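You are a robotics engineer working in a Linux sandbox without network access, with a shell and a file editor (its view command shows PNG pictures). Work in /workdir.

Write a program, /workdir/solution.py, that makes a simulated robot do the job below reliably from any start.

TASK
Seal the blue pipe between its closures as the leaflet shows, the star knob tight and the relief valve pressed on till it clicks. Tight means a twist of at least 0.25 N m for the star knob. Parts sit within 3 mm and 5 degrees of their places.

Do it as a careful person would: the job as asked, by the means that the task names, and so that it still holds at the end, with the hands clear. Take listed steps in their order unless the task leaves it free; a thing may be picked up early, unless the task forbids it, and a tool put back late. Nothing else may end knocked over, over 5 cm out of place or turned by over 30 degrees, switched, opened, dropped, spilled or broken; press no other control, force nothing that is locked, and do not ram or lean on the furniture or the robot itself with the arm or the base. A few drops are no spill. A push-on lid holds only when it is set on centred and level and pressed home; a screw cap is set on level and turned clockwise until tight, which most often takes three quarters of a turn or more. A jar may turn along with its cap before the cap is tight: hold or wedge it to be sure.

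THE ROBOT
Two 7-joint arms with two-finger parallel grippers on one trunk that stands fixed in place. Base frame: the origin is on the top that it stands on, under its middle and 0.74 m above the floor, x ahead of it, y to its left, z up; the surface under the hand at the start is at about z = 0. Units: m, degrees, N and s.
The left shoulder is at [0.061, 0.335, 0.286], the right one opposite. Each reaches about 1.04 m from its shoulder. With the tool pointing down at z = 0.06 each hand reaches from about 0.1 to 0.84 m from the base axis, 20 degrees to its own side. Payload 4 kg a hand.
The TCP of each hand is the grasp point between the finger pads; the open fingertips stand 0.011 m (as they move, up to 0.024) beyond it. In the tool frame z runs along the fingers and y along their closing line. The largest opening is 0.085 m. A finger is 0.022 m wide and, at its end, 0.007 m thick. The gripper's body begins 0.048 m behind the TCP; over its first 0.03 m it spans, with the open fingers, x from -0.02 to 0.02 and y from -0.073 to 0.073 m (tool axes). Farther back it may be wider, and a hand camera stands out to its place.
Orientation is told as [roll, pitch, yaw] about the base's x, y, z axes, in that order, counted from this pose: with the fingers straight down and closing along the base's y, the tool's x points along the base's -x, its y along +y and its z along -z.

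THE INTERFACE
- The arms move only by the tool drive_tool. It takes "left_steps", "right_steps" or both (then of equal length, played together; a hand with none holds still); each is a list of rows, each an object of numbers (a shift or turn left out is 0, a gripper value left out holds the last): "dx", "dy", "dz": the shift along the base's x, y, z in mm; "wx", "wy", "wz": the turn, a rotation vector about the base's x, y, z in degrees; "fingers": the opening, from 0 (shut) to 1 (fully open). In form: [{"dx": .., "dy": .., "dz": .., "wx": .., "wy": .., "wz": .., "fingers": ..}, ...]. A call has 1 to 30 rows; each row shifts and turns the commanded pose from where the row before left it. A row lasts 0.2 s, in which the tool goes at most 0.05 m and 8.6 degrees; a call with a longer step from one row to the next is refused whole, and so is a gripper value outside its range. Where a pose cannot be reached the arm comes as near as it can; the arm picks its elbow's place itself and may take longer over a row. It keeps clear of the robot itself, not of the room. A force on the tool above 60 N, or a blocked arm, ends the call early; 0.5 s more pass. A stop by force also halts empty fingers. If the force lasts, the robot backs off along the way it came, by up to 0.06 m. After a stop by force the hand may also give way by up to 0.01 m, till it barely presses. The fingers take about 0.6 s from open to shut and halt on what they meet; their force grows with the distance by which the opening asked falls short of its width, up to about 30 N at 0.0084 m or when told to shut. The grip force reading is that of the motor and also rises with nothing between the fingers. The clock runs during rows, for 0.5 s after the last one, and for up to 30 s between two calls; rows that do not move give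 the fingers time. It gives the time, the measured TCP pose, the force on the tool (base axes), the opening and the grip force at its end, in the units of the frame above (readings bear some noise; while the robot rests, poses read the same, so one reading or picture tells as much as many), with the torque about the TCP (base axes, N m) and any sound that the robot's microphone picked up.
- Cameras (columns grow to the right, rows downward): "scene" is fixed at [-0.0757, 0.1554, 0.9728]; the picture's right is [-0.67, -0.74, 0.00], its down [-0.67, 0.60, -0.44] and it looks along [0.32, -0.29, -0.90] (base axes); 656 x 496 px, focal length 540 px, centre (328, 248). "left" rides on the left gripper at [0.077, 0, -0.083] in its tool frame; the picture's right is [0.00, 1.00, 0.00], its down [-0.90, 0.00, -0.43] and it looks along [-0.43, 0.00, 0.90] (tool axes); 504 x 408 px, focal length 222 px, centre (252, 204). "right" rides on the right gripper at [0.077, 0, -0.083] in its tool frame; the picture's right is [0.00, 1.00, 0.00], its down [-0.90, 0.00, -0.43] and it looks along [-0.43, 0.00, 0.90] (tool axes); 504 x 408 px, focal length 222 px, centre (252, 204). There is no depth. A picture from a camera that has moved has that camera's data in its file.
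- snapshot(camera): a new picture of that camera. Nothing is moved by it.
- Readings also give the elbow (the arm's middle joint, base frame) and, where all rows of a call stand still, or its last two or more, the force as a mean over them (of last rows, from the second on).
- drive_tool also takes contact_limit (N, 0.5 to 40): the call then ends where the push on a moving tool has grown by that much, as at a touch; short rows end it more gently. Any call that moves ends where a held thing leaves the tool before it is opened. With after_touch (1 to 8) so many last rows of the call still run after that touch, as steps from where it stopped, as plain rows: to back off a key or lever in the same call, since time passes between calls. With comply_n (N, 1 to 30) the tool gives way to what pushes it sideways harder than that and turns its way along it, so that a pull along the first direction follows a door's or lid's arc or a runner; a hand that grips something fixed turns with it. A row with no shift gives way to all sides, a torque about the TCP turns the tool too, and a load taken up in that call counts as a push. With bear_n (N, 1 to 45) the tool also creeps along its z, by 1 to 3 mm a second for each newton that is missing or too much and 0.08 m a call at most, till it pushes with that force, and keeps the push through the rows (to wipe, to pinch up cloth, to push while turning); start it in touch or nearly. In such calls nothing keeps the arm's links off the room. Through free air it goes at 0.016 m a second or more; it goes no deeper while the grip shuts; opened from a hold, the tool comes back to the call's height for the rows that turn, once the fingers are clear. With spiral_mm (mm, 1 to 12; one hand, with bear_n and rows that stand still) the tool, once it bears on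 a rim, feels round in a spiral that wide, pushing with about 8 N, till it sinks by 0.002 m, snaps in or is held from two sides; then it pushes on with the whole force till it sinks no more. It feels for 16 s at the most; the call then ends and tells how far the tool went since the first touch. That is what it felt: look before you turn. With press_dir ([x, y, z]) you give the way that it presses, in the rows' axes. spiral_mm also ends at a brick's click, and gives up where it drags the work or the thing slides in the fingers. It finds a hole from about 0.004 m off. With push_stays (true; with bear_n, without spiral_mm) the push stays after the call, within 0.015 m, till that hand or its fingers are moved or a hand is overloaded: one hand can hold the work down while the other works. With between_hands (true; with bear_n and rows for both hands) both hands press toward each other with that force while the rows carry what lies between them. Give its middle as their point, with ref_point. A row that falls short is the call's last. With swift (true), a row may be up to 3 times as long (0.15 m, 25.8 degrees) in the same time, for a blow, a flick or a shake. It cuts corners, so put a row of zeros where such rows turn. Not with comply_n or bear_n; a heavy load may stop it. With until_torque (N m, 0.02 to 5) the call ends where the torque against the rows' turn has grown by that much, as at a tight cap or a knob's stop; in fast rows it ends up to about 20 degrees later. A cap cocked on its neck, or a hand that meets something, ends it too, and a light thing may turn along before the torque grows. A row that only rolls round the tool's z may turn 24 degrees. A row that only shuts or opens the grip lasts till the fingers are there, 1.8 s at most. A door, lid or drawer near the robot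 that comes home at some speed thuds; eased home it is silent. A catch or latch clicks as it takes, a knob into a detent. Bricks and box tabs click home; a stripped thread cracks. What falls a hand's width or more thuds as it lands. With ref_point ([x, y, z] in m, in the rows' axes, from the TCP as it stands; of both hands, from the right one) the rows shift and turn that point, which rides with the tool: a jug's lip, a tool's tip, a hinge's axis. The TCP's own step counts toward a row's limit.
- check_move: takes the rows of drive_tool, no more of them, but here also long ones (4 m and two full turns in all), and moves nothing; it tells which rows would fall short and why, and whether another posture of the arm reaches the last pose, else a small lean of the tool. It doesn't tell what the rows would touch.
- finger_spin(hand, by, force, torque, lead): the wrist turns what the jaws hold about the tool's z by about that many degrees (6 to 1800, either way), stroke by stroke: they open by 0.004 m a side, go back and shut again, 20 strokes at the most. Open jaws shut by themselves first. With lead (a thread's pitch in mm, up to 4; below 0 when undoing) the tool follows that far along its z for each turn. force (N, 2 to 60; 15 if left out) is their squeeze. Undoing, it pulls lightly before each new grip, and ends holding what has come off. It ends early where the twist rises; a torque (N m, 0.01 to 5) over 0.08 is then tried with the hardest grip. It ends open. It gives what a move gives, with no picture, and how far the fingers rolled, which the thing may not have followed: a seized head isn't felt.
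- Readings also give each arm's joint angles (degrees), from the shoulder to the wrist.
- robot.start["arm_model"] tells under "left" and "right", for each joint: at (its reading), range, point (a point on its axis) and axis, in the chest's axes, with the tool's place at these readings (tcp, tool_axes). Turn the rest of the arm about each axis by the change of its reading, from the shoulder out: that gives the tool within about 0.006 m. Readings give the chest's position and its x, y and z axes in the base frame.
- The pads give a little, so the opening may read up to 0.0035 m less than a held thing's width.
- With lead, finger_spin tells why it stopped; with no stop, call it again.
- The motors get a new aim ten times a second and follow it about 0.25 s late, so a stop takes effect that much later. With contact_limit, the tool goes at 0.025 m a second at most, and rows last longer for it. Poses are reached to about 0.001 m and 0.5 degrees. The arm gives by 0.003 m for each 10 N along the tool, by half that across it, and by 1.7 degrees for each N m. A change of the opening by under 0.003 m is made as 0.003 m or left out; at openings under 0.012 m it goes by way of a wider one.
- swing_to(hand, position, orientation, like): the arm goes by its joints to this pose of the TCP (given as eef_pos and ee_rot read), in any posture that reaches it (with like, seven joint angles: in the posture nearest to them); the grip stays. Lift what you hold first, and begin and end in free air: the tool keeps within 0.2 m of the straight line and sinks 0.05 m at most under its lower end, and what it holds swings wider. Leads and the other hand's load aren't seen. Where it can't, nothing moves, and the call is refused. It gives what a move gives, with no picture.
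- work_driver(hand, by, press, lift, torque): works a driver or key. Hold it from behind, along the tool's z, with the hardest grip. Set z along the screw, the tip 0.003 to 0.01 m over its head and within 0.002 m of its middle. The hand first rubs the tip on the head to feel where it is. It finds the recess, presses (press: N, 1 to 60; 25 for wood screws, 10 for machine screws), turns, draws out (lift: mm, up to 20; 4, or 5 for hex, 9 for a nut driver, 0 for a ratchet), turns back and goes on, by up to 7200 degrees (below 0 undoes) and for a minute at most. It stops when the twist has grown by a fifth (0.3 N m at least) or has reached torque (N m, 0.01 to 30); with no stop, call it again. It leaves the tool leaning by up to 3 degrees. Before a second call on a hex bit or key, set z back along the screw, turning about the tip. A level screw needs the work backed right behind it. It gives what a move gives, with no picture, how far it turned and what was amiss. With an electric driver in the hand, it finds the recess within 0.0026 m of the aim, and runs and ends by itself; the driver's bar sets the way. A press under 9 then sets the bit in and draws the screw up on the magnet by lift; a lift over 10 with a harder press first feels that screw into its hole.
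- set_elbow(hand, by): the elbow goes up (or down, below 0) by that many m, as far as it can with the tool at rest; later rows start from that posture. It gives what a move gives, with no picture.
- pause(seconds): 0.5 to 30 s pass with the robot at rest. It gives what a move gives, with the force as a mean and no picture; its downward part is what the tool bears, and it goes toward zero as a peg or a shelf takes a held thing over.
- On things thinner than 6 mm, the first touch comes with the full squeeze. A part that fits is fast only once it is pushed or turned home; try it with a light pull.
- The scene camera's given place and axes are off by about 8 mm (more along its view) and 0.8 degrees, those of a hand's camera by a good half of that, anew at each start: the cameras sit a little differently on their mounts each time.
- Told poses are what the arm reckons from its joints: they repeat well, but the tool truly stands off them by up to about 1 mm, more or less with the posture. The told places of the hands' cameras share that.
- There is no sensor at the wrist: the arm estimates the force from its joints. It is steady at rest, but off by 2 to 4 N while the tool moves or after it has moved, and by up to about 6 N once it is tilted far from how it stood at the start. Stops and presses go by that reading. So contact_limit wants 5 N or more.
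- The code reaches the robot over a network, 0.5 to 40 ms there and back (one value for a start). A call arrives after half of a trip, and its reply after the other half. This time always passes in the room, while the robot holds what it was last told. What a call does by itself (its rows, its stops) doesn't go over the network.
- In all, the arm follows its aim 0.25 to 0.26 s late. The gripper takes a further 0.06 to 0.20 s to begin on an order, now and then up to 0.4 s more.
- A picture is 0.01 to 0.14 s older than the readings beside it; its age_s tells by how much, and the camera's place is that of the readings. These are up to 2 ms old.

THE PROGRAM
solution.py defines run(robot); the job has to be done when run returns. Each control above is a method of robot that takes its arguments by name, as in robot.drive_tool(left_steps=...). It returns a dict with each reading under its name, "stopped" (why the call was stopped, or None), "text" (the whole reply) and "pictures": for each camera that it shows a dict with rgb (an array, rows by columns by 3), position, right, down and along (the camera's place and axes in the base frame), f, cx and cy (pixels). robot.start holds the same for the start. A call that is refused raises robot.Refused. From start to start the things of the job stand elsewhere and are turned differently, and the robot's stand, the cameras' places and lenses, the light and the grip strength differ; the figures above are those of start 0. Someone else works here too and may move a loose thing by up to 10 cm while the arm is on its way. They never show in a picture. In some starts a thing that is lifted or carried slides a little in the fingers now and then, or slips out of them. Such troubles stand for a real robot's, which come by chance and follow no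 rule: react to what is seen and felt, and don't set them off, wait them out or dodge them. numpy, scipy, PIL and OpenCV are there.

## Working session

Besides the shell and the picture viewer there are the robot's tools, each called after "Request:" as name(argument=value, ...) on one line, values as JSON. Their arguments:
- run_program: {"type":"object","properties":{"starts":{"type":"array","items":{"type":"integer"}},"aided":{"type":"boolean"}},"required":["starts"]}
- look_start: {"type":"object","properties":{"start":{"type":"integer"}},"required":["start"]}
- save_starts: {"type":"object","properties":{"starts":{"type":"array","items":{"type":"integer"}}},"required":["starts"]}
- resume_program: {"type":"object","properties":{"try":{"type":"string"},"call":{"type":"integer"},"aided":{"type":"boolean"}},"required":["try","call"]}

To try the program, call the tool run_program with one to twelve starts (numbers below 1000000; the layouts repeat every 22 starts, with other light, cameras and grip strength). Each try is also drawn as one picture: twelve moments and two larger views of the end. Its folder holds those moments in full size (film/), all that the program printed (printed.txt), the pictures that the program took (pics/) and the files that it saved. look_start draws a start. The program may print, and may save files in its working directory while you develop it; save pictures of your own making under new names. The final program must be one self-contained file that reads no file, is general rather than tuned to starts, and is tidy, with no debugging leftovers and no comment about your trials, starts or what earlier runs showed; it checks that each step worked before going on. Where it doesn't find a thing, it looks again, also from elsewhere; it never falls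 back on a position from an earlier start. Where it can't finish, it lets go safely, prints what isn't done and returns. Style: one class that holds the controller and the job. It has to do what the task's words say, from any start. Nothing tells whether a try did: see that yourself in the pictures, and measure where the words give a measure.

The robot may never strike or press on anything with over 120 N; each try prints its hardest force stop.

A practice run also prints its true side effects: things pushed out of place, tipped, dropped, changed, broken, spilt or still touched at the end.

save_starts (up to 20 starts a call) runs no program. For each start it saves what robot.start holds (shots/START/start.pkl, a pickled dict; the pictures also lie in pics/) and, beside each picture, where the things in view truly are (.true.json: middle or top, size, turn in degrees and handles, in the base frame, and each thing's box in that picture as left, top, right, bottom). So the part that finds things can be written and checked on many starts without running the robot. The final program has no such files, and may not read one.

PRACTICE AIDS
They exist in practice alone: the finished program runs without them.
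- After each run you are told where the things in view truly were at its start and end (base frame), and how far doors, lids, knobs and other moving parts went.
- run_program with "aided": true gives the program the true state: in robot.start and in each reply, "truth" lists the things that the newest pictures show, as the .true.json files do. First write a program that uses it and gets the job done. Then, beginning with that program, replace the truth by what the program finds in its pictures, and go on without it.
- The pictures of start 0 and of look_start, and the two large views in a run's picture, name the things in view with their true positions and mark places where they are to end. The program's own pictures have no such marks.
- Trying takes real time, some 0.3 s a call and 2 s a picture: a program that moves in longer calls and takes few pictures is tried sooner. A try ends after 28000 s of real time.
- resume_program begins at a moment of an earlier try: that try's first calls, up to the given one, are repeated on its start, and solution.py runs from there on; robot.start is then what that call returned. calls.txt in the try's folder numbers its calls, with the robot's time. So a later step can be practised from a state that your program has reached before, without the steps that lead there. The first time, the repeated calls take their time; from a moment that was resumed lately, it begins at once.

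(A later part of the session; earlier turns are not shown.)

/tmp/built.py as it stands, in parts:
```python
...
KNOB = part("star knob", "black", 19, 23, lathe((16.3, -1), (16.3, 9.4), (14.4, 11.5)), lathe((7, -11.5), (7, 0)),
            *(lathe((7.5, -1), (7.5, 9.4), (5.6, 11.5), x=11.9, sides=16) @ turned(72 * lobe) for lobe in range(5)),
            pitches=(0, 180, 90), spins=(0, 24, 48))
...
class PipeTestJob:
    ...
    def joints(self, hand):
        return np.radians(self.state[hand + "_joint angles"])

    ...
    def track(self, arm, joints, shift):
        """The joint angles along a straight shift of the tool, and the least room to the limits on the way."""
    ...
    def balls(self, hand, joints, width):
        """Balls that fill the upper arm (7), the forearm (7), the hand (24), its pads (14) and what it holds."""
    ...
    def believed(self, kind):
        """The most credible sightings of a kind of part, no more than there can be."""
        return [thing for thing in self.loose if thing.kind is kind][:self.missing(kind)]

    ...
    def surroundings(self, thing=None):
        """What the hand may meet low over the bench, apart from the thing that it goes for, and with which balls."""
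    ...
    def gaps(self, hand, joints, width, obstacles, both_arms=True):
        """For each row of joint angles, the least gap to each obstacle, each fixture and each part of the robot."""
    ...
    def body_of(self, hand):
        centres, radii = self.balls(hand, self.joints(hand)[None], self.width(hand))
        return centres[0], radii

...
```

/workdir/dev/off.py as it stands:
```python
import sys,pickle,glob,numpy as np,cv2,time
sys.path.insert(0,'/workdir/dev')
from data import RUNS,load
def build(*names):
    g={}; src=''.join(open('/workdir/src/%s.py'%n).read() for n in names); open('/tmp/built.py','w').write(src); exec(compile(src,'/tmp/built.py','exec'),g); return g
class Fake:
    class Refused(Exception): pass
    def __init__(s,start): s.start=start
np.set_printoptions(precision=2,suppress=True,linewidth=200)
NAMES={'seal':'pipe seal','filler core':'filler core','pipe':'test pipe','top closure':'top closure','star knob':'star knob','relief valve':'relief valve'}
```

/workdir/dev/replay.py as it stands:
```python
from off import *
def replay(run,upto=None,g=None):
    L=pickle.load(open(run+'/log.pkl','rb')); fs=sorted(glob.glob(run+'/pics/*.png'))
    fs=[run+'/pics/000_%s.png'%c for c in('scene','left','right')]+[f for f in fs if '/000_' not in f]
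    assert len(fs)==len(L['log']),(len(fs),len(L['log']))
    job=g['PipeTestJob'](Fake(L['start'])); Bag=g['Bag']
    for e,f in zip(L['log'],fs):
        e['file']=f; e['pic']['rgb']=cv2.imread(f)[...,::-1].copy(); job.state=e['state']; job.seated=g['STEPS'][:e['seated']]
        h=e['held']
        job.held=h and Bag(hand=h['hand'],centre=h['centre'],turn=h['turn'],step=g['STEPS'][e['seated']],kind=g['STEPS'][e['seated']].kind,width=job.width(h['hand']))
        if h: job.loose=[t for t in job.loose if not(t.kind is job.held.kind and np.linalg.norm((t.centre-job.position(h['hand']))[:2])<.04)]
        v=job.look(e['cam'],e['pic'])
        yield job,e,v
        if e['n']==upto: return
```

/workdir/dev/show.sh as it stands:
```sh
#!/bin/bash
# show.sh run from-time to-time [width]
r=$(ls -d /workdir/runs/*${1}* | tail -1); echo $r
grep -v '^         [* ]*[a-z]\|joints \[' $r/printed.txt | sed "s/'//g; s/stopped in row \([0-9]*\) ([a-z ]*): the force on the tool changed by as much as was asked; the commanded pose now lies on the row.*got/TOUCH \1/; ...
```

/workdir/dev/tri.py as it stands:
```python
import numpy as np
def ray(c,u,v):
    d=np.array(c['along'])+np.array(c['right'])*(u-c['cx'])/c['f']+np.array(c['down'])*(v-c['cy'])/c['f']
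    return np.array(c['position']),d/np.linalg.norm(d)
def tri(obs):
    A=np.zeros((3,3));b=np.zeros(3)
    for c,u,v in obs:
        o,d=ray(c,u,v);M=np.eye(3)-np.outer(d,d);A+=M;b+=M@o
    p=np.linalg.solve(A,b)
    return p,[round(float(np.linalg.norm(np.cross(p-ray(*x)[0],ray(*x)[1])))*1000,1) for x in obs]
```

```bash
cd /workdir; dev/show.sh 020_start3 279 400 250
```

```text
/workdir/runs/020_start3
 279.9 r drive 4x{dz: 18.68} -> [ 274.4 -352.5 255.4] [0.0, -14.7, 165.0] F [-0.1, 0.0, -2.8] w 64.0 0.0 
STEP star knob 279.9
 PLAN star knob [ 424.4 -391.4 11.5] right cost 0.75 pick 0.20 drop 0.40 tilt 0 slant 0 [ -9.8 35.2 -0. 121. 0. 23.8 -50.2]
 281.2 r drive 1x{fingers: 1.0} -> [ 274.4 -352.5 255.1] [0.0, -14.8, 165.0] F [-0.3, 0.0, -3.2] w 85.2 0.1 
 284.2 r swing_to dev1 -> [ 424.8 -391.2 267.6] [-0.1, 0.0, 119.9] F [-1.2, -0.5, -0.6] w 85.2 0.1 
 LOOK 60 right 0.4s plate q0.70 s0.83 u2.5 [ 271.2 -330.9] yaw101.5 e[ 1.2 0.1 -0.5]
 285.9 r drive 4x{dx: 0.27, dy: -0.14, dz: -23.72, wx: -0.01, wy: 0.02, wz: 0.02} -> [ 425.4 -391.3 172.5] [0.0, -0.1, 120.0] F [-0.3, -1.8, 1.7] w 85.2 0.1 
 LOOK 61 right 0.1s plate q0.65 s0.77 u2.4 [ 269.9 -330.2] yaw101.3 e[-0.1 0.8 -0.5]
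 287.2 r drive 1x{fingers: 0.64} -> [ 425.4 -391.3 172.8] [0.0, -0.1, 120.0] F [-0.3, -1.5, 1.8] w 54.0 0.0 
 288.3 r drive 3x{dx: -0.21, dz: -26.7, wx: -0.03, wy: -0.02} -> [ 425. -392.2 92.7] [0.1, -0.1, 120.0] F [0.9, -0.2, 1.3] w 54.0 0.0 
 LOOK 62 right 0.1s plate q0.75 s0.26 u7.5 [ 269.7 -330.4] yaw101.0 e[-0.3 0.6 -0.5]
 291.3 r drive 2x{dx: 0.13, dy: 0.19, dz: -29.99, wx: -0.02, wy: -0.07} {contact_limit: 12} -> [ 425.5 -391.5 32.7] [0.0, -0.1, 120.0] F [-0.8, -2.0, 0.8] w 54.0 0.1 
 LOOK 63 right 0.1s noplate [(0.66, 0.1)]
 293.0 r drive 1x{fingers: 0.0} -> [ 425.4 -391.1 32.6] [0.1, 0.3, 119.9] F [-1.0, -2.2, 0.3] w 35.2 36.7 
 295.0 r drive 13x{dz: 18.82} -> [ 425.1 -391. 183.4] [0.0, 0.4, 119.9] F [2.6, 0.0, -2.0] w 0.0 29.4 [heard: thud, stopped in row 9 (right hand): the held thing left the tool; the commanded pose is now the measured one]
Setback: the star knob slipped out of the hand
 296.3 r drive 1x{fingers: 0.68} -> [ 425.4 -391. 183.4] [0.0, 0.3, 119.9] F [2.4, -0.1, -1.8] w 58.0 0.0 
 297.6 r drive 4x{dz: 17.8} -> [ 425.2 -391.1 254.9] [-0.1, 0.4, 119.9] F [0.2, -0.2, -1.4] w 58.0 0.0 
 LOOK 64 scene 0.6s noplate [(0.27, 0.77)]
STEP star knob 297.6
 301.6 r swing_to dev2 -> [ 529.2 -404.2 331.9] [0.0, 15.2, 171.9] F [-0.8, 0.0, 0.7] w 58.0 0.1 
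 LOOK 65 right 0.1s plate q0.69 s0.60 u4.5 [ 269.9 -330.5] yaw101.4 e[-0.1 0.5 -0.5]
 LOOK 66 scene 0.5s noplate [(0.25, 0.77)]
 PLAN star knob [ 433.8 -396.2 11.5] right cost 0.70 pick 0.17 drop 0.40 tilt 0 slant 0 [-10.3 35.9 -0. 119.1 0. 25.1 -64.8]
 303.6 r drive 1x{fingers: 1.0} -> [ 529.2 -404.2 331.9] [0.0, 15.2, 171.9] F [-0.9, 0.1, 0.7] w 85.2 0.1 
 307.6 r swing_to dev1 -> [ 433.6 -396.2 267.1] [0.2, 0.0, 105.1] F [1.0, 0.2, 0.9] w 85.2 0.1 
 LOOK 67 right 0.2s plate q0.79 s0.72 u2.8 [ 270.2 -330.2] yaw101.4 e[ 0.2 0.8 -0.5]
 309.1 r drive 4x{dx: 0.08, dy: 0.18, dz: -23.6, wx: 0.01, wy: -0.05, wz: -0.02} -> [ 434.2 -395.7 173.1] [0.0, -0.1, 105.1] F [-0.6, -1.2, -0.4] w 84.8 0.0 
 LOOK 68 right 0.1s plate q0.77 s0.49 u3.8 [ 270.1 -330.1] yaw101.4 e[ 0.1 0.9 -0.5]
 310.3 r drive 1x{fingers: 0.64} -> [ 434.2 -395.7 173.4] [-0.1, -0.1, 105.1] F [-0.6, -1.1, -0.6] w 54.0 0.2 
 311.4 r drive 3x{dx: -0.11, dy: 0.09, dz: -26.9, wx: -0.04, wy: 0.02, wz: -0.03} -> [ 433.5 -395.6 92. ] [0.0, -0.1, 105.1] F [0.5, -2.0, 0.4] w 54.0 0.0 
 LOOK 69 right 0.1s plate q0.79 s0.27 u7.1 [ 269.1 -330.5] yaw101.2 e[-0.9 0.5 -0.5]
 314.4 r drive 2x{dx: 0.27, dy: 0.11, dz: -29.64, wx: -0.05, wy: -0.01, wz: -0.05} {contact_limit: 12} -> [ 434.3 -395.5 33. ] [0.0, -0.1, 104.7] F [0.6, -0.6, 0.5] w 54.0 0.0 
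 LOOK 70 right 0.1s noplate [(0.84, 0.12)]
 316.0 r drive 1x{fingers: 0.0} -> [ 434.3 -395.1 33.1] [-0.1, 0.4, 104.6] F [0.5, -0.5, 0.0] w 37.9 36.9 
 319.1 r drive 13x{dz: 18.79} -> [ 434.1 -394.6 277.9] [-0.1, 0.4, 104.6] F [-1.4, 0.5, -0.9] w 37.9 36.7 
 LOOK 71 right 0.2s plate q0.74 s0.78 u2.6 [ 270.2 -330.8] yaw101.6 e[ 0.2 0.2 -0.5] | HELD q[0.54, 0.55, 0.56, 0.69] s0.84 d[-1.1 0. -0.8] r[ 2.8 -22. 0. ] e[-1.1 -0.8 -1.9] T46 ADOPT now e[-1.1 -0.8 -1.9] T46
 323.1 r swing_to dev0 -> [ 330.7 -352.1 273.2] [6.8, 13.7, 60.2] F [0.5, -1.7, -0.9] w 37.2 37.0 
 324.9 r swing_to dev0 -> [ 279.7 -348.5 265.9] [3.1, 22.8, 45.8] F [1.3, -1.8, -1.6] w 37.2 37.1 
 LOOK 72 right 0.2s plate q0.79 s0.52 u3.0 [ 270. -330.7] yaw101.7 e[-0. 0.3 -0.5] | HELD q[0.72, 0.71, 0.7, 0.72] s0.82 d[ 0.7 0.2 -1. ] r[ 0.1 -0.2 0. ] e[-2.4 -1. -1.4] T22 now e[-2.1 -0.8 -2.6] T22
 327.3 r drive 8x{dx: 0.05, dy: 0.05, dz: -4.48, wx: 0.01, wy: -0.03} {contact_limit: 8} -> [ 281.3 -348.4 229.6] [2.8, 22.4, 45.7] F [0.9, -0.8, 0.4] w 37.2 36.2 
 foot 198.5 (rest 179.0)
 LOOK 73 right 0.2s plate q0.80 s0.53 u2.7 [ 269.8 -330.7] yaw101.9 e[-0.2 0.3 -0.5] | HELD q[0.71, 0.69, 0.68, 0.75] s0.82 d[ 0.7 0.2 -1. ] r[ 0. -0.1 0. ] e[-1.6 -0.8 -1.8] T23 now e[-1.4 -0.7 -3. ] T23
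 328.2 r drive 1x{dx: -1.2, dy: 0.26, dz: -0.03, wx: -0.02, wy: 0.26} -> [ 280. -347.4 229.9] [2.8, 22.4, 45.7] F [1.0, -1.3, -0.2] w 37.2 36.9 
 328.9 r drive 1x{dx: 0.1, dy: -0.74, dz: -0.33, wx: -0.02, wy: 0.26} -> [ 280.2 -348.8 229.7] [3.1, 22.8, 45.8] F [0.7, -0.7, -0.6] w 37.2 36.9 
 330.3 r drive 5x{dx: -0.02, dy: 0.13, dz: -4.93, wx: 0.01, wy: -0.04} {contact_limit: 6} -> [ 280.1 -348.8 216.9] [3.1, 22.8, 45.8] F [-0.3, 0.3, -1.1] w 35.5 36.4 ["TOUCH 4"]
 foot 185.9 (rest 179.0)
 331.4 r drive 3x{dz: 4.0} -> [ 279.6 -348.2 229.2] [3.1, 22.8, 45.8] F [1.3, 0.2, -2.4] w 35.5 37.3 
 LOOK 74 right 0.2s plate q0.80 s0.52 u2.7 [ 269.7 -330.7] yaw101.9 e[-0.3 0.3 -0.5] | HELD q[0.68, 0.66, 0.65, 0.83] s0.76 d[ 0.6 -0.1 -2.9] r[ 0.5 -13.2 -0.5] e[-0.6 -0.3 -1.4] T21 ADOPT now e[-0.6 -0.3 -1.4] T21
 332.8 r drive 3x{dx: 0.85, dy: 0.77, dz: -0.64, wx: -3.01, wy: 3.16} -> [ 282.1 -345.4 226.9] [3.5, 36.1, 45.9] F [0.4, 0.2, 0.5] w 35.5 36.7 
 334.6 r drive 6x{dx: 0.01, dy: -0.08, dz: -4.45, wx: 0.05} {contact_limit: 6} -> [ 281.3 -347.4 205.9] [3.9, 35.8, 46.1] F [0.8, -2.2, 0.7] w 35.5 37.0 ["TOUCH 6"]
 foot 179.7 (rest 179.0)
 335.5 r drive 1x{fingers: 0.56} -> [ 282.3 -346.3 205.8] [4.1, 35.4, 46.1] F [0.9, -0.8, -0.2] w 48.4 0.1 
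 LOOK 75 right 0.1s plate q0.63 s0.43 u3.1 [ 270.8 -330.4] yaw101.4 e[ 0.8 0.6 -0.5]
 SEAT star knob foot 181.1 (rest 179.0, home 172.0) q0.77 s1.00 [ 0.3 -0.3] tilt 0 e[-0.3 0.3 1.6]
 336.5 r drive 1x{fingers: 0.64} -> [ 282.3 -346.3 205.8] [4.1, 35.4, 46.1] F [0.9, -0.9, -0.4] w 54.4 0.0 
 LOOK 76 right 0.1s plate q0.65 s0.50 u2.6 [ 270.9 -330.5] yaw101.6 e[ 0.9 0.5 -0.5]
 SEAT star knob foot 180.0 (rest 179.0, home 172.0) q0.77 s1.00 [ 0.4 -0.2] tilt 0 e[-0.2 0.4 0.5]
 338.8 r drive 8x{dx: -0.94, dy: -0.79, dz: 4.62, wx: 2.8, wy: -3.46} {contact_limit: 8} -> [ 275.2 -352.9 242.6] [-0.4, 0.2, 44.5] F [0.3, 0.2, -2.9] w 54.4 0.0 
 LOOK 77 right 0.1s plate q0.65 s0.87 u1.7 [ 270.8 -330.5] yaw101.2 e[ 0.8 0.5 -0.5]
 SEAT star knob foot 178.2 (rest 179.0, home 172.0) q0.86 s1.00 [0.2 0.1] tilt 0 e[ 0.3 1. -1.3]
 340.9 r drive 7x{dx: 0.01, dy: 0.13, dz: -4.53, wx: 0.06, wy: 0.02, wz: 0.04} {contact_limit: 8} -> [ 275. -352.6 211.2] [0.1, 0.1, 45.1] F [0.3, -0.4, 0.9] w 54.4 0.0 
 341.6 r drive 1x{dx: 0.26, dy: 0.62, dz: -0.3, wy: -0.14, wz: -0.31} -> [ 275.5 -351.7 210.2] [0.1, 0.1, 44.6] F [-0.1, -0.8, 0.5] w 54.4 0.0 
```

```bash
cd /workdir; dev/show.sh 020_start11 254 345 220
```

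```text
/workdir/runs/020_start11
 254.7 r drive 4x{dz: 18.92} -> [ 206.9 -103.7 255.6] [-0.5, -37.7, 165.2] F [1.5, -0.1, 0.0] w 64.8 0.0 
STEP star knob 254.7
 PLAN star knob [ 173.8 -369.9 11.5] none None
 PLAN star knob [ 173.8 -369.9 11.5] left cost 3.49 pick 0.26 drop 2.18 tilt 30 slant 30 [ 57.1 65.5 -27.8 62.1 -3.8 43.3 70.8]
 PLAN star knob [ 75.1 -57.9 11.5] none None
 PLAN star knob [ 173.8 -369.9 11.5] none None
 PLAN star knob [ 173.8 -369.9 11.5] left cost 1.68 pick 0.62 drop 0.28 tilt 15 slant 15 [ 75. 64.7 -0. 50.2 -15.2 58.4 -112.8]
 PLAN star knob [ 62.1 -129.6 11.5] left cost 0.47 pick 0.18 drop 0.10 tilt 0 slant 0 [ 89.6 41.7 -0. 103.4 0. 34.9 -44.6]
 262.3 r swing_to dev1 -> [ 330.4 -172.3 369.6] [0.0, -0.2, 177.0] F [-0.2, 0.5, -0.8] w 64.8 0.1 
 263.2 l drive 1x{fingers: 1.0} -> [456.1 99.7 371.5] [-0.1, 0.1, -133.6] F [-0.3, -2.2, 2.2] w 85.0 0.1 
 268.3 l swing_to dev2 -> [ 71.8 65. 297.3] [-36.1, 11.6, -143.5] F [0.9, 0.0, -0.8] w 85.0 0.1 
 270.1 l swing_to dev0 -> [146.2 -84.3 277.9] [-21.8, 10.5, -156.0] F [0.5, -1.8, 0.7] w 85.0 0.0 
 272.4 l swing_to dev2 -> [ 168.8 -301.6 267.9] [-3.5, -6.6, -140.8] F [-0.1, 0.9, 1.4] w 85.0 0.2 
 273.7 l swing_to dev2 -> [ 173.9 -369.8 269.1] [0.0, -14.9, -135.1] F [2.6, -0.4, -0.9] w 85.0 0.1 
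 LOOK 48 left 0.2s noplate [(0.67, 0.01)]
Setback: something is in the way of the left hand
 LOOK 49 scene 0.4s plate q0.68 s0.93 u30.2 [ 196.7 -127.6] yaw-114.7 e[ 6.7 -5.6 -0.5]
STEP star knob 273.7
 PLAN star knob [ 172.9 -368.4 11.5] none None
 PLAN star knob [ 172.9 -368.4 11.5] left cost 2.43 pick 0.61 drop 1.25 tilt 15 slant 15 [ 75.1 64.4 -0. 50.8 -15.3 58.1 -112.7]
 PLAN star knob [ 72.9 -70.3 11.5] none None
 PLAN star knob [ 172.9 -368.4 11.5] none None
 PLAN star knob [ 172.9 -368.4 11.5] left cost 1.47 pick 0.61 drop 0.25 tilt 15 slant 15 [ 75.1 64.4 -0. 50.8 -15.3 58.1 -112.7]
 PLAN star knob [227.2 37.8 11.5] right cost 0.56 pick 0.13 drop 0.23 tilt 0 slant 0 [ 65.3 37.5 -0. 114.5 0. 28. -20.4]
 281.0 r swing_to dev1 -> [ 330.5 -172.2 370.1] [0.0, -0.2, 177.0] F [0.1, 0.3, 0.8] w 64.8 0.1 
 281.7 l drive 1x{fingers: 1.0} -> [ 174. -369.6 270. ] [0.1, -14.9, -135.1] F [2.8, -0.8, -0.5] w 85.0 0.0 
 282.5 l swing_to dev2 -> [ 173.3 -368.7 270.1] [0.2, -14.9, -135.1] F [1.7, -2.0, -1.1] w 85.0 0.1 
 LOOK 50 left 0.2s noplate [(0.71, 0.01)]
Setback: something is in the way of the left hand
 LOOK 51 scene 0.5s plate q0.68 s0.93 u30.2 [ 196.7 -127.6] yaw-114.7 e[ 6.7 -5.6 -0.5]
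STEP star knob 282.5
 PLAN star knob [ 173.4 -368.3 11.5] none None
 PLAN star knob [ 173.4 -368.3 11.5] left cost 1.97 pick 0.60 drop 0.82 tilt 15 slant 15 [ 75. 64.4 -0. 50.8 -15.3 58.1 -112.7]
 PLAN star knob [ 75.9 -79.8 11.5] none None
 PLAN star knob [ 173.4 -368.3 11.5] none None
 PLAN star knob [ 173.4 -368.3 11.5] left cost 1.52 pick 0.26 drop 0.20 tilt 30 slant 30 [ 68.8 61.9 -0. 63.4 -37.7 48.4 90.2]
 PLAN star knob [227.7 30.1 11.5] right cost 0.59 pick 0.17 drop 0.23 tilt 0 slant 0 [ 64.8 37. -0. 115.8 0. 27.2 -19.8]
 292.0 r swing_to dev21 -> [ 363.2 -409.6 370.2] [0.2, -0.1, 131.9] F [0.2, 1.2, 1.0] w 64.8 0.1 
 292.7 l drive 1x{fingers: 1.0} -> [ 172.9 -367.9 270. ] [0.2, -14.9, -135.1] F [0.6, -2.3, -0.5] w 85.0 0.1 
 296.7 l swing_to dev1 -> [ 175.3 -367.3 267.2] [17.2, -10.6, 162.7] F [0.9, -1.6, -0.1] w 85.0 0.0 
 300.8 l swing_to dev3 -> [ 180.9 -365.3 264.7] [23.2, 11.2, 107.9] F [0.4, -1.3, -0.1] w 85.0 0.0 
 304.8 l swing_to dev4 -> [ 176.5 -364.9 269.4] [0.3, 30.1, 45.0] F [0.9, -1.5, -0.3] w 85.0 0.1 
 LOOK 52 left 0.1s noplate [(0.75, 0.22)]
 306.3 l drive 4x{dx: 0.13, dy: -0.06, dz: -23.56, wx: -0.03, wy: -0.06, wz: 0.04} -> [ 176.9 -365.8 175.5] [-0.2, 29.9, 45.2] F [1.5, -0.7, 1.0] w 85.0 0.0 
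 LOOK 53 left 0.1s noplate [(0.66, 0.02)]
 307.6 l drive 1x{fingers: 0.64} -> [ 177.1 -365.6 175.6] [-0.2, 29.9, 45.2] F [1.3, -0.6, 0.8] w 54.0 0.1 
 308.9 l drive 3x{dx: -0.12, dy: 0.17, dz: -26.81, wx: 0.02, wy: 0.06, wz: -0.1} -> [ 177. -364.9 94.9] [-0.1, 29.8, 44.8] F [-0.3, -0.7, -0.9] w 54.0 0.0 
 LOOK 54 left 0.1s noplate [(0.0, 0.0)]
 312.0 l drive 2x{dx: -0.18, dy: -0.04, dz: -29.86, wx: -0.04, wy: 0.1, wz: 0.08} {contact_limit: 12} -> [ 176.3 -365. 35.3] [0.1, 30.3, 44.8] F [2.8, -1.6, 1.7] w 54.0 0.1 
 LOOK 55 left 0.1s noplate [(0.0, 0.0)]
 313.8 l drive 1x{fingers: 0.0} -> [ 176.2 -364.6 35.4] [0.1, 30.3, 45.2] F [3.0, -0.3, 0.4] w 36.7 40.7 
 316.9 l drive 13x{dz: 18.78} -> [ 176.3 -364.6 279.4] [0.1, 30.2, 45.2] F [1.7, -0.1, -0.8] w 36.7 40.3 
 LOOK 56 left 0.2s noplate [(0.0, 0.0)] | HELD q[0.84, 0.82, 0.83, 0.84] s0.87 d[-0.2 -0.1 0.1] r[ 0.1 -0.1 0.1] e[-0.6 0.4 -0.7] now e[-0.8 0.4 -0.5]
 320.7 l swing_to dev1 -> [248.2 1.2 277.2] [-1.1, 28.5, 30.6] F [1.4, -1.7, 0.6] w 36.7 40.3 
 321.6 l swing_to dev0 -> [231.2 32.2 270.3] [-0.1, 29.8, 30.2] F [2.7, -1.3, -0.1] w 36.7 40.6 
 LOOK 57 left 0.2s plate q0.78 s0.69 u2.5 [ 190.1 -121.4] yaw-114.9 e[ 0.1 0.6 -0.5] | HELD q[0.84, 0.81, 0.82, 0.84] s0.87 d[-0.2 -0.1 0. ] r[ 0. -0.2 0. ] e[-0.2 0.1 0.3] T1 now e[-0.4 0.1 0.4] T1
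 323.9 l drive 7x{dx: 0.03, dz: -29.98, wy: 0.03} -> [231.4 32.5 59.9] [0.2, 30.0, 30.2] F [1.8, -0.6, 0.2] w 36.7 40.2 
 325.6 l drive 6x{dy: -0.05, dz: -4.25, wx: -0.02, wy: -0.01, wz: 0.02} {contact_limit: 6} -> [231.6 32. 35.8] [0.2, 30.1, 30.2] F [0.2, -0.4, 2.7] w 36.7 40.7 
 326.6 l drive 1x{fingers: 0.56} -> [231.6 32. 35.7] [0.2, 30.1, 30.2] F [0.0, -1.0, 0.5] w 49.0 0.0 
 LOOK 58 left 0.2s plate q0.63 s0.41 u2.8 [ 190. -122.3] yaw-115.3 e[-0. -0.3 -0.5]
 329.8 l drive 12x{dz: 18.49} -> [230.8 31.4 257.6] [0.1, 30.0, 30.2] F [1.6, -1.1, -0.5] w 49.0 0.1 
 PLAN star knob [228.1 30.1 11.5] left cost 0.63 pick 0.30 drop 0.10 tilt 0 slant 0 [ 60.5 33.6 -0. 125.7 0. 20.7 -105.6]
 331.2 l drive 1x{fingers: 1.0} -> [230.8 31.3 257.3] [0.2, 30.1, 30.2] F [1.6, -1.1, -0.6] w 85.3 0.2 
 334.5 l swing_to dev1 -> [233.7 31. 258. ] [16.3, 17.4, 73.0] F [0.6, -1.4, 1.0] w 85.3 0.1 
 337.6 l swing_to dev3 -> [238.3 25.4 261.3] [17.3, 2.8, 111.2] F [0.2, -1.4, -0.1] w 85.3 0.1 
 341.8 l swing_to dev1 -> [230.5 31.6 260.9] [4.7, -7.5, 167.4] F [0.9, -1.7, -0.5] w 85.3 0.0 
```

```bash
cd /workdir/dev; cat > r2.py <<'E'
from replay import *
G=build('a_head','b_robot','c_see','d_move','e_job'); globals().update(G)
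np.set_printoptions(precision=1,suppress=True,linewidth=200)
for job,e,v in replay('/workdir/runs/020_start11',upto=48,g=G): pass
hand='left'; thing=job.believed(KNOB)[0]
path,room=job.track(job.arms[hand],job.joints(hand)[None],np.array([0,0,-.235]))
print(room); print(1000*job.gaps(hand,path[0],.054,job.surroundings(thing)))
c,r=job.balls(hand,path[0],.054); o,s=job.body_of('right')
d=np.linalg.norm(c[:,:,None]-o,axis=-1)-r[:,None]-s; print(np.unravel_index(d.argmin(),d.shape),d.min(),np.degrees(job.joints('right')))
E
python3 r2.py; cd ..; dev/show.sh 020_start3 560 625 200
```

```text
[0.5]
[[262.8 230.4 284.7 200.6 227.6 229.4 281.2 323.5 260.8 244.  238.2 222.7 189.9 314.6 291.6 249.8 138.4 264.  400.6  17.2 168.5  -6.4]
 [255.  207.5 285.8 193.3 204.1 215.5 261.3 305.9 243.9 227.3 221.9 206.9 178.2 314.6 293.7 253.1 139.4 257.6 397.   15.  168.5  -2.5]
 [231.5 184.9 286.2 185.6 180.6 203.4 242.  289.2 228.1 211.9 206.9 192.6 166.4 314.6 294.2 254.  139.5 255.6 393.7  15.  168.5   6.6]
 [208.  162.5 286.  185.6 157.1 193.1 223.6 273.4 213.6 197.8 193.4 180.  154.7 314.6 293.9 253.5 139.1 256.2 390.7  15.  168.5   8. ]
 [184.5 140.4 285.5 185.6 133.6 185.  206.  257.5 200.7 185.5 181.8 169.6 142.9 314.6 293.  252.1 138.3 258.6 388.   15.  168.5   4.5]
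 [161.  118.4 284.7 185.6 130.3 179.4 189.7 240.  189.7 175.3 172.3 161.5 131.2 314.6 291.5 249.8 137.3 262.5 385.6  15.  168.5   3.2]
 [137.5  96.6 283.7 185.6 117.5 176.5 174.8 223.6 180.7 167.4 165.4 156.3 119.4 314.6 289.6 246.8 135.9 267.8 383.4  15.  168.5   2.9]
 [114.   75.8 282.5 183.8 109.4 170.  161.9 208.4 174.3 162.3 161.2 154.1 107.7 314.6 287.3 243.2 134.4 274.3 381.7  15.  168.5   4.3]
 [ 90.5  56.6 281.  183.8 107.5 162.8 151.2 194.8 170.5 160.1 158.3 146.4  95.9 314.6 284.6 239.1 132.7 281.9 380.2  15.  168.5   8.9]
 [ 67.   40.8 279.  183.8  89.6 158.2 141.2 182.9 166.3 152.2 149.5 139.3  84.2 314.6 281.6 234.5 130.9 290.6 379.   15.  168.5  16.4]
 [ 43.5  31.6 275.5 183.8  66.1 156.6 132.1 173.2 158.1 145.3 143.6 135.4  72.4 314.6 276.7 229.5 128.9 300.3 378.2  15.  168.5  24. ]]
(np.int64(0), np.int64(23), np.int64(6)) 0.018596900811828153 [ 29.4   0.1  -0.6  94.8  -0.1  85.3 -32.9]
/workdir/runs/020_start3
 560.2 r drive 3x{dz: 17.96} -> [ 275.7 -352.5 256.6] [0.0, 0.2, -138.3] F [0.6, -0.6, -2.6] w 52.4 0.0 
STEP relief valve 560.2
 PLAN relief valve [ 439.1 -470.1 11.2] right cost 2.66 pick 0.35 drop 0.43 tilt 35 slant 55 [ 9.5 59.5 29.3 82.3 -5.1 71.7 39.7]
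 563.2 l swing_to dev3 -> [451.8 -63.4 658.2] [-21.5, 31.7, 98.1] F [0.8, -0.1, -3.5] w 58.3 0.1 
 564.3 r drive 1x{fingers: 1.0} -> [ 275.7 -352.4 256.4] [-0.1, 0.1, -138.3] F [0.5, -0.5, -2.7] w 85.2 0.0 
 567.4 r swing_to dev1 -> [ 455.2 -463.2 263.1] [0.2, -34.9, -156.4] F [-1.0, 1.2, 0.3] w 85.2 0.0 
 LOOK 79 right 0.1s plate q0.61 s0.93 u2.6 [ 269.4 -331.3] yaw101.5 e[-0.6 -0.3 -0.5]
 568.9 r drive 4x{dx: 0.06, dy: 0.04, dz: -23.76, wx: 0.03, wy: 0.04, wz: -0.17} -> [ 455.8 -463.4 167.8] [0.1, -35.2, -156.9] F [0.5, 1.2, 0.5] w 85.2 0.1 
 LOOK 80 right 0.1s plate q0.59 s0.88 u3.1 [ 269.1 -331.3] yaw101.8 e[-0.9 -0.3 -0.5]
 570.0 r drive 1x{fingers: 0.46} -> [ 455.8 -463.2 168. ] [0.1, -35.1, -156.9] F [0.4, 1.4, 0.5] w 39.6 0.2 
 571.1 r drive 3x{dx: -0.07, dy: 0.04, dz: -26.65, wx: 0.04, wy: -0.02, wz: 0.07} -> [ 455.2 -463.5 87.7] [0.0, -35.3, -156.9] F [-0.3, 1.8, 1.4] w 39.6 0.1 
 LOOK 81 right 0.0s plate q0.57 s0.71 u5.3 [ 268. -330.9] yaw101.6 e[-2. 0.1 -0.5]
 574.1 r drive 2x{dx: 0.09, dy: -0.01, dz: -29.82, wx: 0.06, wy: -0.14, wz: 0.15} {contact_limit: 12} -> [ 455.6 -462.8 28. ] [-0.5, -34.6, -156.1] F [0.0, 1.3, -0.1] w 39.6 0.1 
 LOOK 82 right 0.0s noplate [(0.59, 0.24)]
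 574.9 r drive 1x{dx: 2.19, dy: 0.66, dz: 0.06, wx: -0.54, wy: 0.2, wz: -0.38} -> [ 457.8 -462. 28.7] [0.1, -35.2, -156.9] F [0.3, 0.9, -1.1] w 39.6 0.1 
 576.0 r drive 1x{fingers: 0.0} -> [ 457.8 -462.1 28.5] [0.1, -35.2, -156.9] F [0.3, 0.9, -1.3] w 20.8 37.0 
 578.9 r drive 12x{dz: 19.59} -> [ 457.9 -461.8 263.3] [0.0, -35.2, -156.9] F [0.4, 0.5, -2.6] w 20.8 36.1 
 LOOK 83 right 0.1s plate q0.62 s0.93 u2.7 [ 267.8 -331. ] yaw101.6 e[-2.2 -0. -0.5] | HELD q[0.33, 0.32, 0.3, 0.44] s0.59 d[ 1.2 -0.1 1.9] r[-0. 1.1 -0. ] e[ 2.4 1.3 -2.2] T90 now e[ 2.5 1.2 -0. ] T9
 584.5 r swing_to dev1 -> [ 364.3 -295. 271.1] [45.7, 0.9, 152.3] F [0.9, -0.1, 0.0] w 20.8 36.4 
 589.6 r swing_to dev0 -> [ 257.8 -258.7 273.9] [6.3, 54.4, 110.3] F [1.3, -0.8, 1.0] w 20.8 36.9 
 590.6 r swing_to dev0 -> [ 253.5 -258.7 272.8] [0.2, 54.8, 105.2] F [0.4, -0.7, 0.5] w 20.8 36.9 
 LOOK 84 right 0.1s plate q0.62 s0.34 u4.9 [ 269.7 -331.2] yaw101.8 e[-0.3 -0.2 -0.5] | HELD q[0.5, 0.5, 0.49, 0.6] s0.59 d[-0.1 0.2 1.3] r[-0. 2.8 -0. ] e[-0. -1.4 2.1] ADOPT now e[-0. -1.4 2.1]
 591.4 r drive 1x{dx: 0.79, dy: 0.45, dz: 0.81, wx: 2.54, wy: 0.51} -> [ 254.8 -257.9 274. ] [-0.4, 52.5, 104.8] F [0.3, -1.5, 1.1] w 20.8 36.6 
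 592.1 r drive 1x{dx: -0.51, dy: -0.35, dz: -0.39, wx: 0.23, wy: 0.26, wz: -0.08} -> [ 254.1 -258.2 272.8] [0.5, 52.0, 105.4] F [0.1, -0.9, 1.1] w 20.8 36.3 
 592.8 r drive 1x{dx: 0.19, dy: -0.05, dz: 0.81, wx: -0.11, wy: -0.4, wz: 0.03} -> [ 254.4 -258. 273.8] [-0.4, 52.5, 104.7] F [0.5, -1.0, 1.1] w 20.8 37.0 
 600.5 r drive 30x{dy: -0.01, dz: -6.03, wx: 0.01, wy: 0.01} {contact_limit: 8} -> [ 254.6 -258.7 93.8] [-0.2, 52.1, 104.8] F [-1.1, -0.5, 2.5] w 20.8 36.6 
 foot 54.3 (rest 33.5)
 LOOK 85 right 0.1s plate q0.64 s0.47 u2.2 [ 270.2 -331.7] yaw101.9 e[ 0.2 -0.7 -0.5] | HELD q[0.57, 0.53, 0.53, 0.61] s0.62 d[-0.9 -0.1 1.5] r[-0. 1.9 -0. ] e[ 0.1 -2.1 -0.4] T3 ADOPT now e[ 0.1 -2.1
 601.3 r drive 1x{dx: -0.36, dy: 0.35, dz: 0.55, wx: 1.71, wy: 0.49} -> [ 254.4 -257.4 94.6] [-0.3, 50.1, 104.8] F [-0.7, -0.7, 0.8] w 20.8 36.8 
 602.0 r drive 1x{dx: -0.16, dy: -0.95, dz: -0.25, wx: -0.24, wy: 0.04, wz: -0.08} -> [ 253.5 -258.8 94.5] [-0.3, 50.2, 104.8] F [-0.5, 0.1, 0.4] w 20.8 36.5 
 602.7 r drive 1x{dx: 0.74, dy: 0.45, dz: -0.15, wx: -0.14, wy: 0.07, wz: -0.08} -> [ 254.9 -258.4 94.2] [0.5, 50.6, 105.4] F [-0.3, 0.2, -0.2] w 20.8 37.1 
 604.4 r drive 5x{dx: -0.14, dy: 0.01, dz: -4.79, wx: 0.08, wy: -0.06} {contact_limit: 10} -> [ 253.8 -259.6 77. ] [-0.6, 50.5, 104.2] F [0.9, -3.5, 2.5] w 20.8 37.1 ["TOUCH 5"]
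 foot 35.3 (rest 33.5)
 605.3 r drive 1x{fingers: 0.39} -> [ 254.8 -258.1 76.9] [-0.6, 50.5, 104.2] F [-0.8, -1.5, 1.4] w 34.0 0.1 
 LOOK 86 right 0.0s plate q0.62 s0.40 u2.4 [ 270.4 -331.8] yaw102.0 e[ 0.4 -0.8 -0.5]
 SEAT relief valve foot 38.5 (rest 33.5, home 28.0) q0.63 s1.00 [ 0.3 -0.4] tilt 1 e[-0.2 -0.5 1.5] T2
 606.2 r drive 1x{fingers: 0.46} -> [ 254.7 -258.1 76.9] [-0.6, 50.5, 104.2] F [-0.8, -1.4, 1.5] w 40.0 0.0 
 LOOK 87 right 0.0s plate q0.58 s0.40 u2.4 [ 270.5 -331.8] yaw102.0 e[ 0.5 -0.8 -0.5]
 SEAT relief valve foot 38.8 (rest 33.5, home 28.0) q0.66 s1.00 [ 0. -0.3] tilt 1 e[-0.4 -0.4 1.8] T2
 608.0 r drive 6x{dx: -0.06, dy: -0.17, dz: 4.96, wx: -0.74, wy: -0.13} {contact_limit: 8} -> [ 254. -259.4 107.1] [0.1, 54.6, 104.8] F [1.0, -0.8, -0.8] w 40.0 0.0 
 LOOK 88 right 0.0s plate q0.64 s0.50 u2.2 [ 270.1 -331.8] yaw101.9 e[ 0.1 -0.8 -0.5]
 SEAT relief valve foot 37.5 (rest 33.5, home 28.0) q0.65 s1.00 [ 0.4 -0.7] tilt 0 e[-0. -0.8 0.5] T2
 610.0 r drive 7x{dx: 0.1, dy: -0.01, dz: -4.54, wx: -0.05, wy: -0.02, wz: -0.01} {contact_limit: 8} -> [ 254.2 -259.7 75.4] [0.0, 55.2, 104.7] F [0.4, -1.1, 2.8] w 40.0 0.1 
 610.9 r drive 1x{fingers: 0.0} -> [ 254.2 -259.6 75.5] [0.0, 55.2, 104.7] F [0.3, -0.9, 3.2] w 20.8 36.7 
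 612.2 r drive 4x{dz: 3.75} -> [ 254.2 -259.3 90.7] [0.0, 55.2, 104.7] F [1.2, -0.6, -1.2] w 20.8 37.3 
 LOOK 89 right 0.1s plate q0.64 s0.47 u2.2 [ 270.7 -331.6] yaw101.9 e[ 0.7 -0.6 -0.5] | HELD q[0.52, 0.51, 0.49, 0.6] s0.56 d[0.9 0.1 0.5] r[0.1 2.4 0.1] e[-0.4 -1.5 1.2] T2 now e[-0.5 -0.6 0.7] T2
 LOOK 90 right 0.1s plate q0.64 s0.47 u2.2 [ 270.8 -331.8] yaw101.8 e[ 0.8 -0.8 -0.5] | HELD q[0.56, 0.56, 0.55, 0.64] s0.56 d[0.9 0.1 0.5] r[0.1 2.6 0.2] e[-0.3 -1.6 1.2] T2 now e[-0.5 -0.6 0.7] T2
 614.0 r drive 5x{dx: 0.03, dy: 0.09, dz: -4.84, wx: 0.04, wy: 0.01} {contact_limit: 10} -> [ 254.2 -259.9 72.8] [0.1, 54.8, 104.7] F [0.5, -1.8, -0.6] w 20.8 36.4 ["TOUCH 5"]
 foot 34.7 (rest 33.5)
 615.1 r drive 1x{fingers: 0.39} -> [ 254.1 -258.8 73.6] [0.1, 54.8, 104.7] F [0.5, -1.3, 0.7] w 33.6 0.0 
 LOOK 91 right 0.0s plate q0.68 s0.42 u2.4 [ 271. -331.9] yaw101.6 e[ 1. -0.9 -0.5]
 SEAT relief valve foot 35.8 (rest 33.5, home 28.0) q0.63 s1.00 [-0.2 -0.5] tilt 0 e[-0.6 -0.6 1.8] T3
 616.1 r drive 2x{dz: 24.18} -> [ 254.1 -259.7 121.8] [0.1, 54.6, 104.7] F [0.2, -2.0, -0.2] w 33.6 0.0 
 617.2 r drive 1x{fingers: 0.0} -> [ 254.1 -259.6 121.6] [0.1, 55.2, 104.7] F [0.1, -1.8, -0.2] w 0.0 29.9 
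 617.9 r drive 1x{dx: 0.8, dy: -1.25, dz: -18.63, wx: 0.39, wy: 0.1} -> [ 255.3 -260.9 103.2] [0.1, 54.8, 104.7] F [1.0, -0.7, 1.9] w 0.0 29.7 
 619.7 r drive 7x{dx: -0.06, dy: 0.01, dz: -3.89} {contact_limit: 22} -> [ 254.9 -260.1 91.1] [-0.1, 55.1, 104.6] F [0.1, 0.9, 1.3] w 0.0 29.3 [heard: snap, "TOUCH 7"]
 620.4 r drive 1x{dy: -0.75, dz: 25.87, wx: 0.26, wy: 0.19, wz: -0.06} -> [ 254.7 -261.1 117.3] [0.8, 54.1, 105.3] F [0.2, -0.5, 0.9] w 0.0 29.3 
 621.7 r drive 1x{fingers: 1.0} -> [ 255.1 -261. 117. ] [0.8, 54.2, 105.3] F [0.3, -0.3, 0.7] w 85.2 0.1 
 LOOK 92 right 0.0s plate q0.63 s0.83 u1.4 [ 269.9 -331.5] yaw101.6 e[-0.1 -0.5 -0.5]
 SEAT relief valve foot 28.6 (rest 33.5, home 28.0) q0.72 s1.00 [-0.2 -0.6] tilt 1 e[-0. -0.3 0.6] T1
 623.7 r drive 7x{dz: 18.89} -> [ 255.1 -261.3 249.8] [0.8, 53.9, 105.3] F [-0.9, -0.1, 0.5] w 85.2 0.1 
 624.8 r drive 3x{dz: 26.67} -> [ 255. -260.8 329.6] [0.7, 53.9, 105.3] F [0.0, -0.8, 0.3] w 85.2 0.0 
The pipe is sealed, the star knob is tight and the relief valve is on.
```

```bash
cd /workdir/dev; cat ovh.py; python3 ovh.py 020_start3 82 83 84 85 89 92
```

```text
from replay import *
import meas
G=build('a_head','b_robot','c_see','d_move','e_job'); globals().update(G)
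def draw(e,v,things,scale=1):
    im=cv2.resize(e['pic']['rgb'],None,fx=scale,fy=scale,interpolation=cv2.INTER_CUBIC)
    for bodies,c,R,col in things:
        for b in bodies:
            P,_=outline(v,b,c,R)
            if len(P):
                for q,s in zip(project(v,P),visible(v,P)): cv2.circle(im,tuple(np.rint((q+.5)*scale-.5).astype(int)),0,col if s else (255,255,0),-1)
    cv2.putText(im,str(e['n']),(5,20),0,.6,(255,0,255),2)
    return im
if __name__=='__main__':
    want=[int(x) for x in sys.argv[2:]]; ims=[]
    for job,e,v in replay(glob.glob('/workdir/runs/%s*'%sys.argv[1])[0],max(want),G):
        if e['n'] in want:
            T=[(t.kind.bodies,t.centre,t.turn,(0,255,0)) for t in job.loose]
            if job.held and hasattr(v,'held'): T.append((job.held.kind.bodies,v.held.centre,v.held.turn,(255,0,0)))
            ims.append(cv2.resize(draw(e,v,T),(504,408)))
    meas.sheet(ims,3)
```

View /workdir/dev/pics/t.png

```text
The path /workdir/dev/pics/t.png does not exist. Please provide a valid path.
```

```bash
cd /workdir; grep -n "def sheet" -A8 dev/meas.py; ls -la pics/t.png
```

```text
36:def sheet(ims,cols=4,out='/workdir/pics/t.png'):
37-    while len(ims)%cols: ims.append(ims[0]*0)
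38-    cv2.imwrite(out,np.vstack([np.hstack(ims[i:i+cols]) for i in range(0,len(ims),cols)])[...,::-1])
-rw-r--r-- 1 agent agent 1937641 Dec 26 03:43 pics/t.png
```

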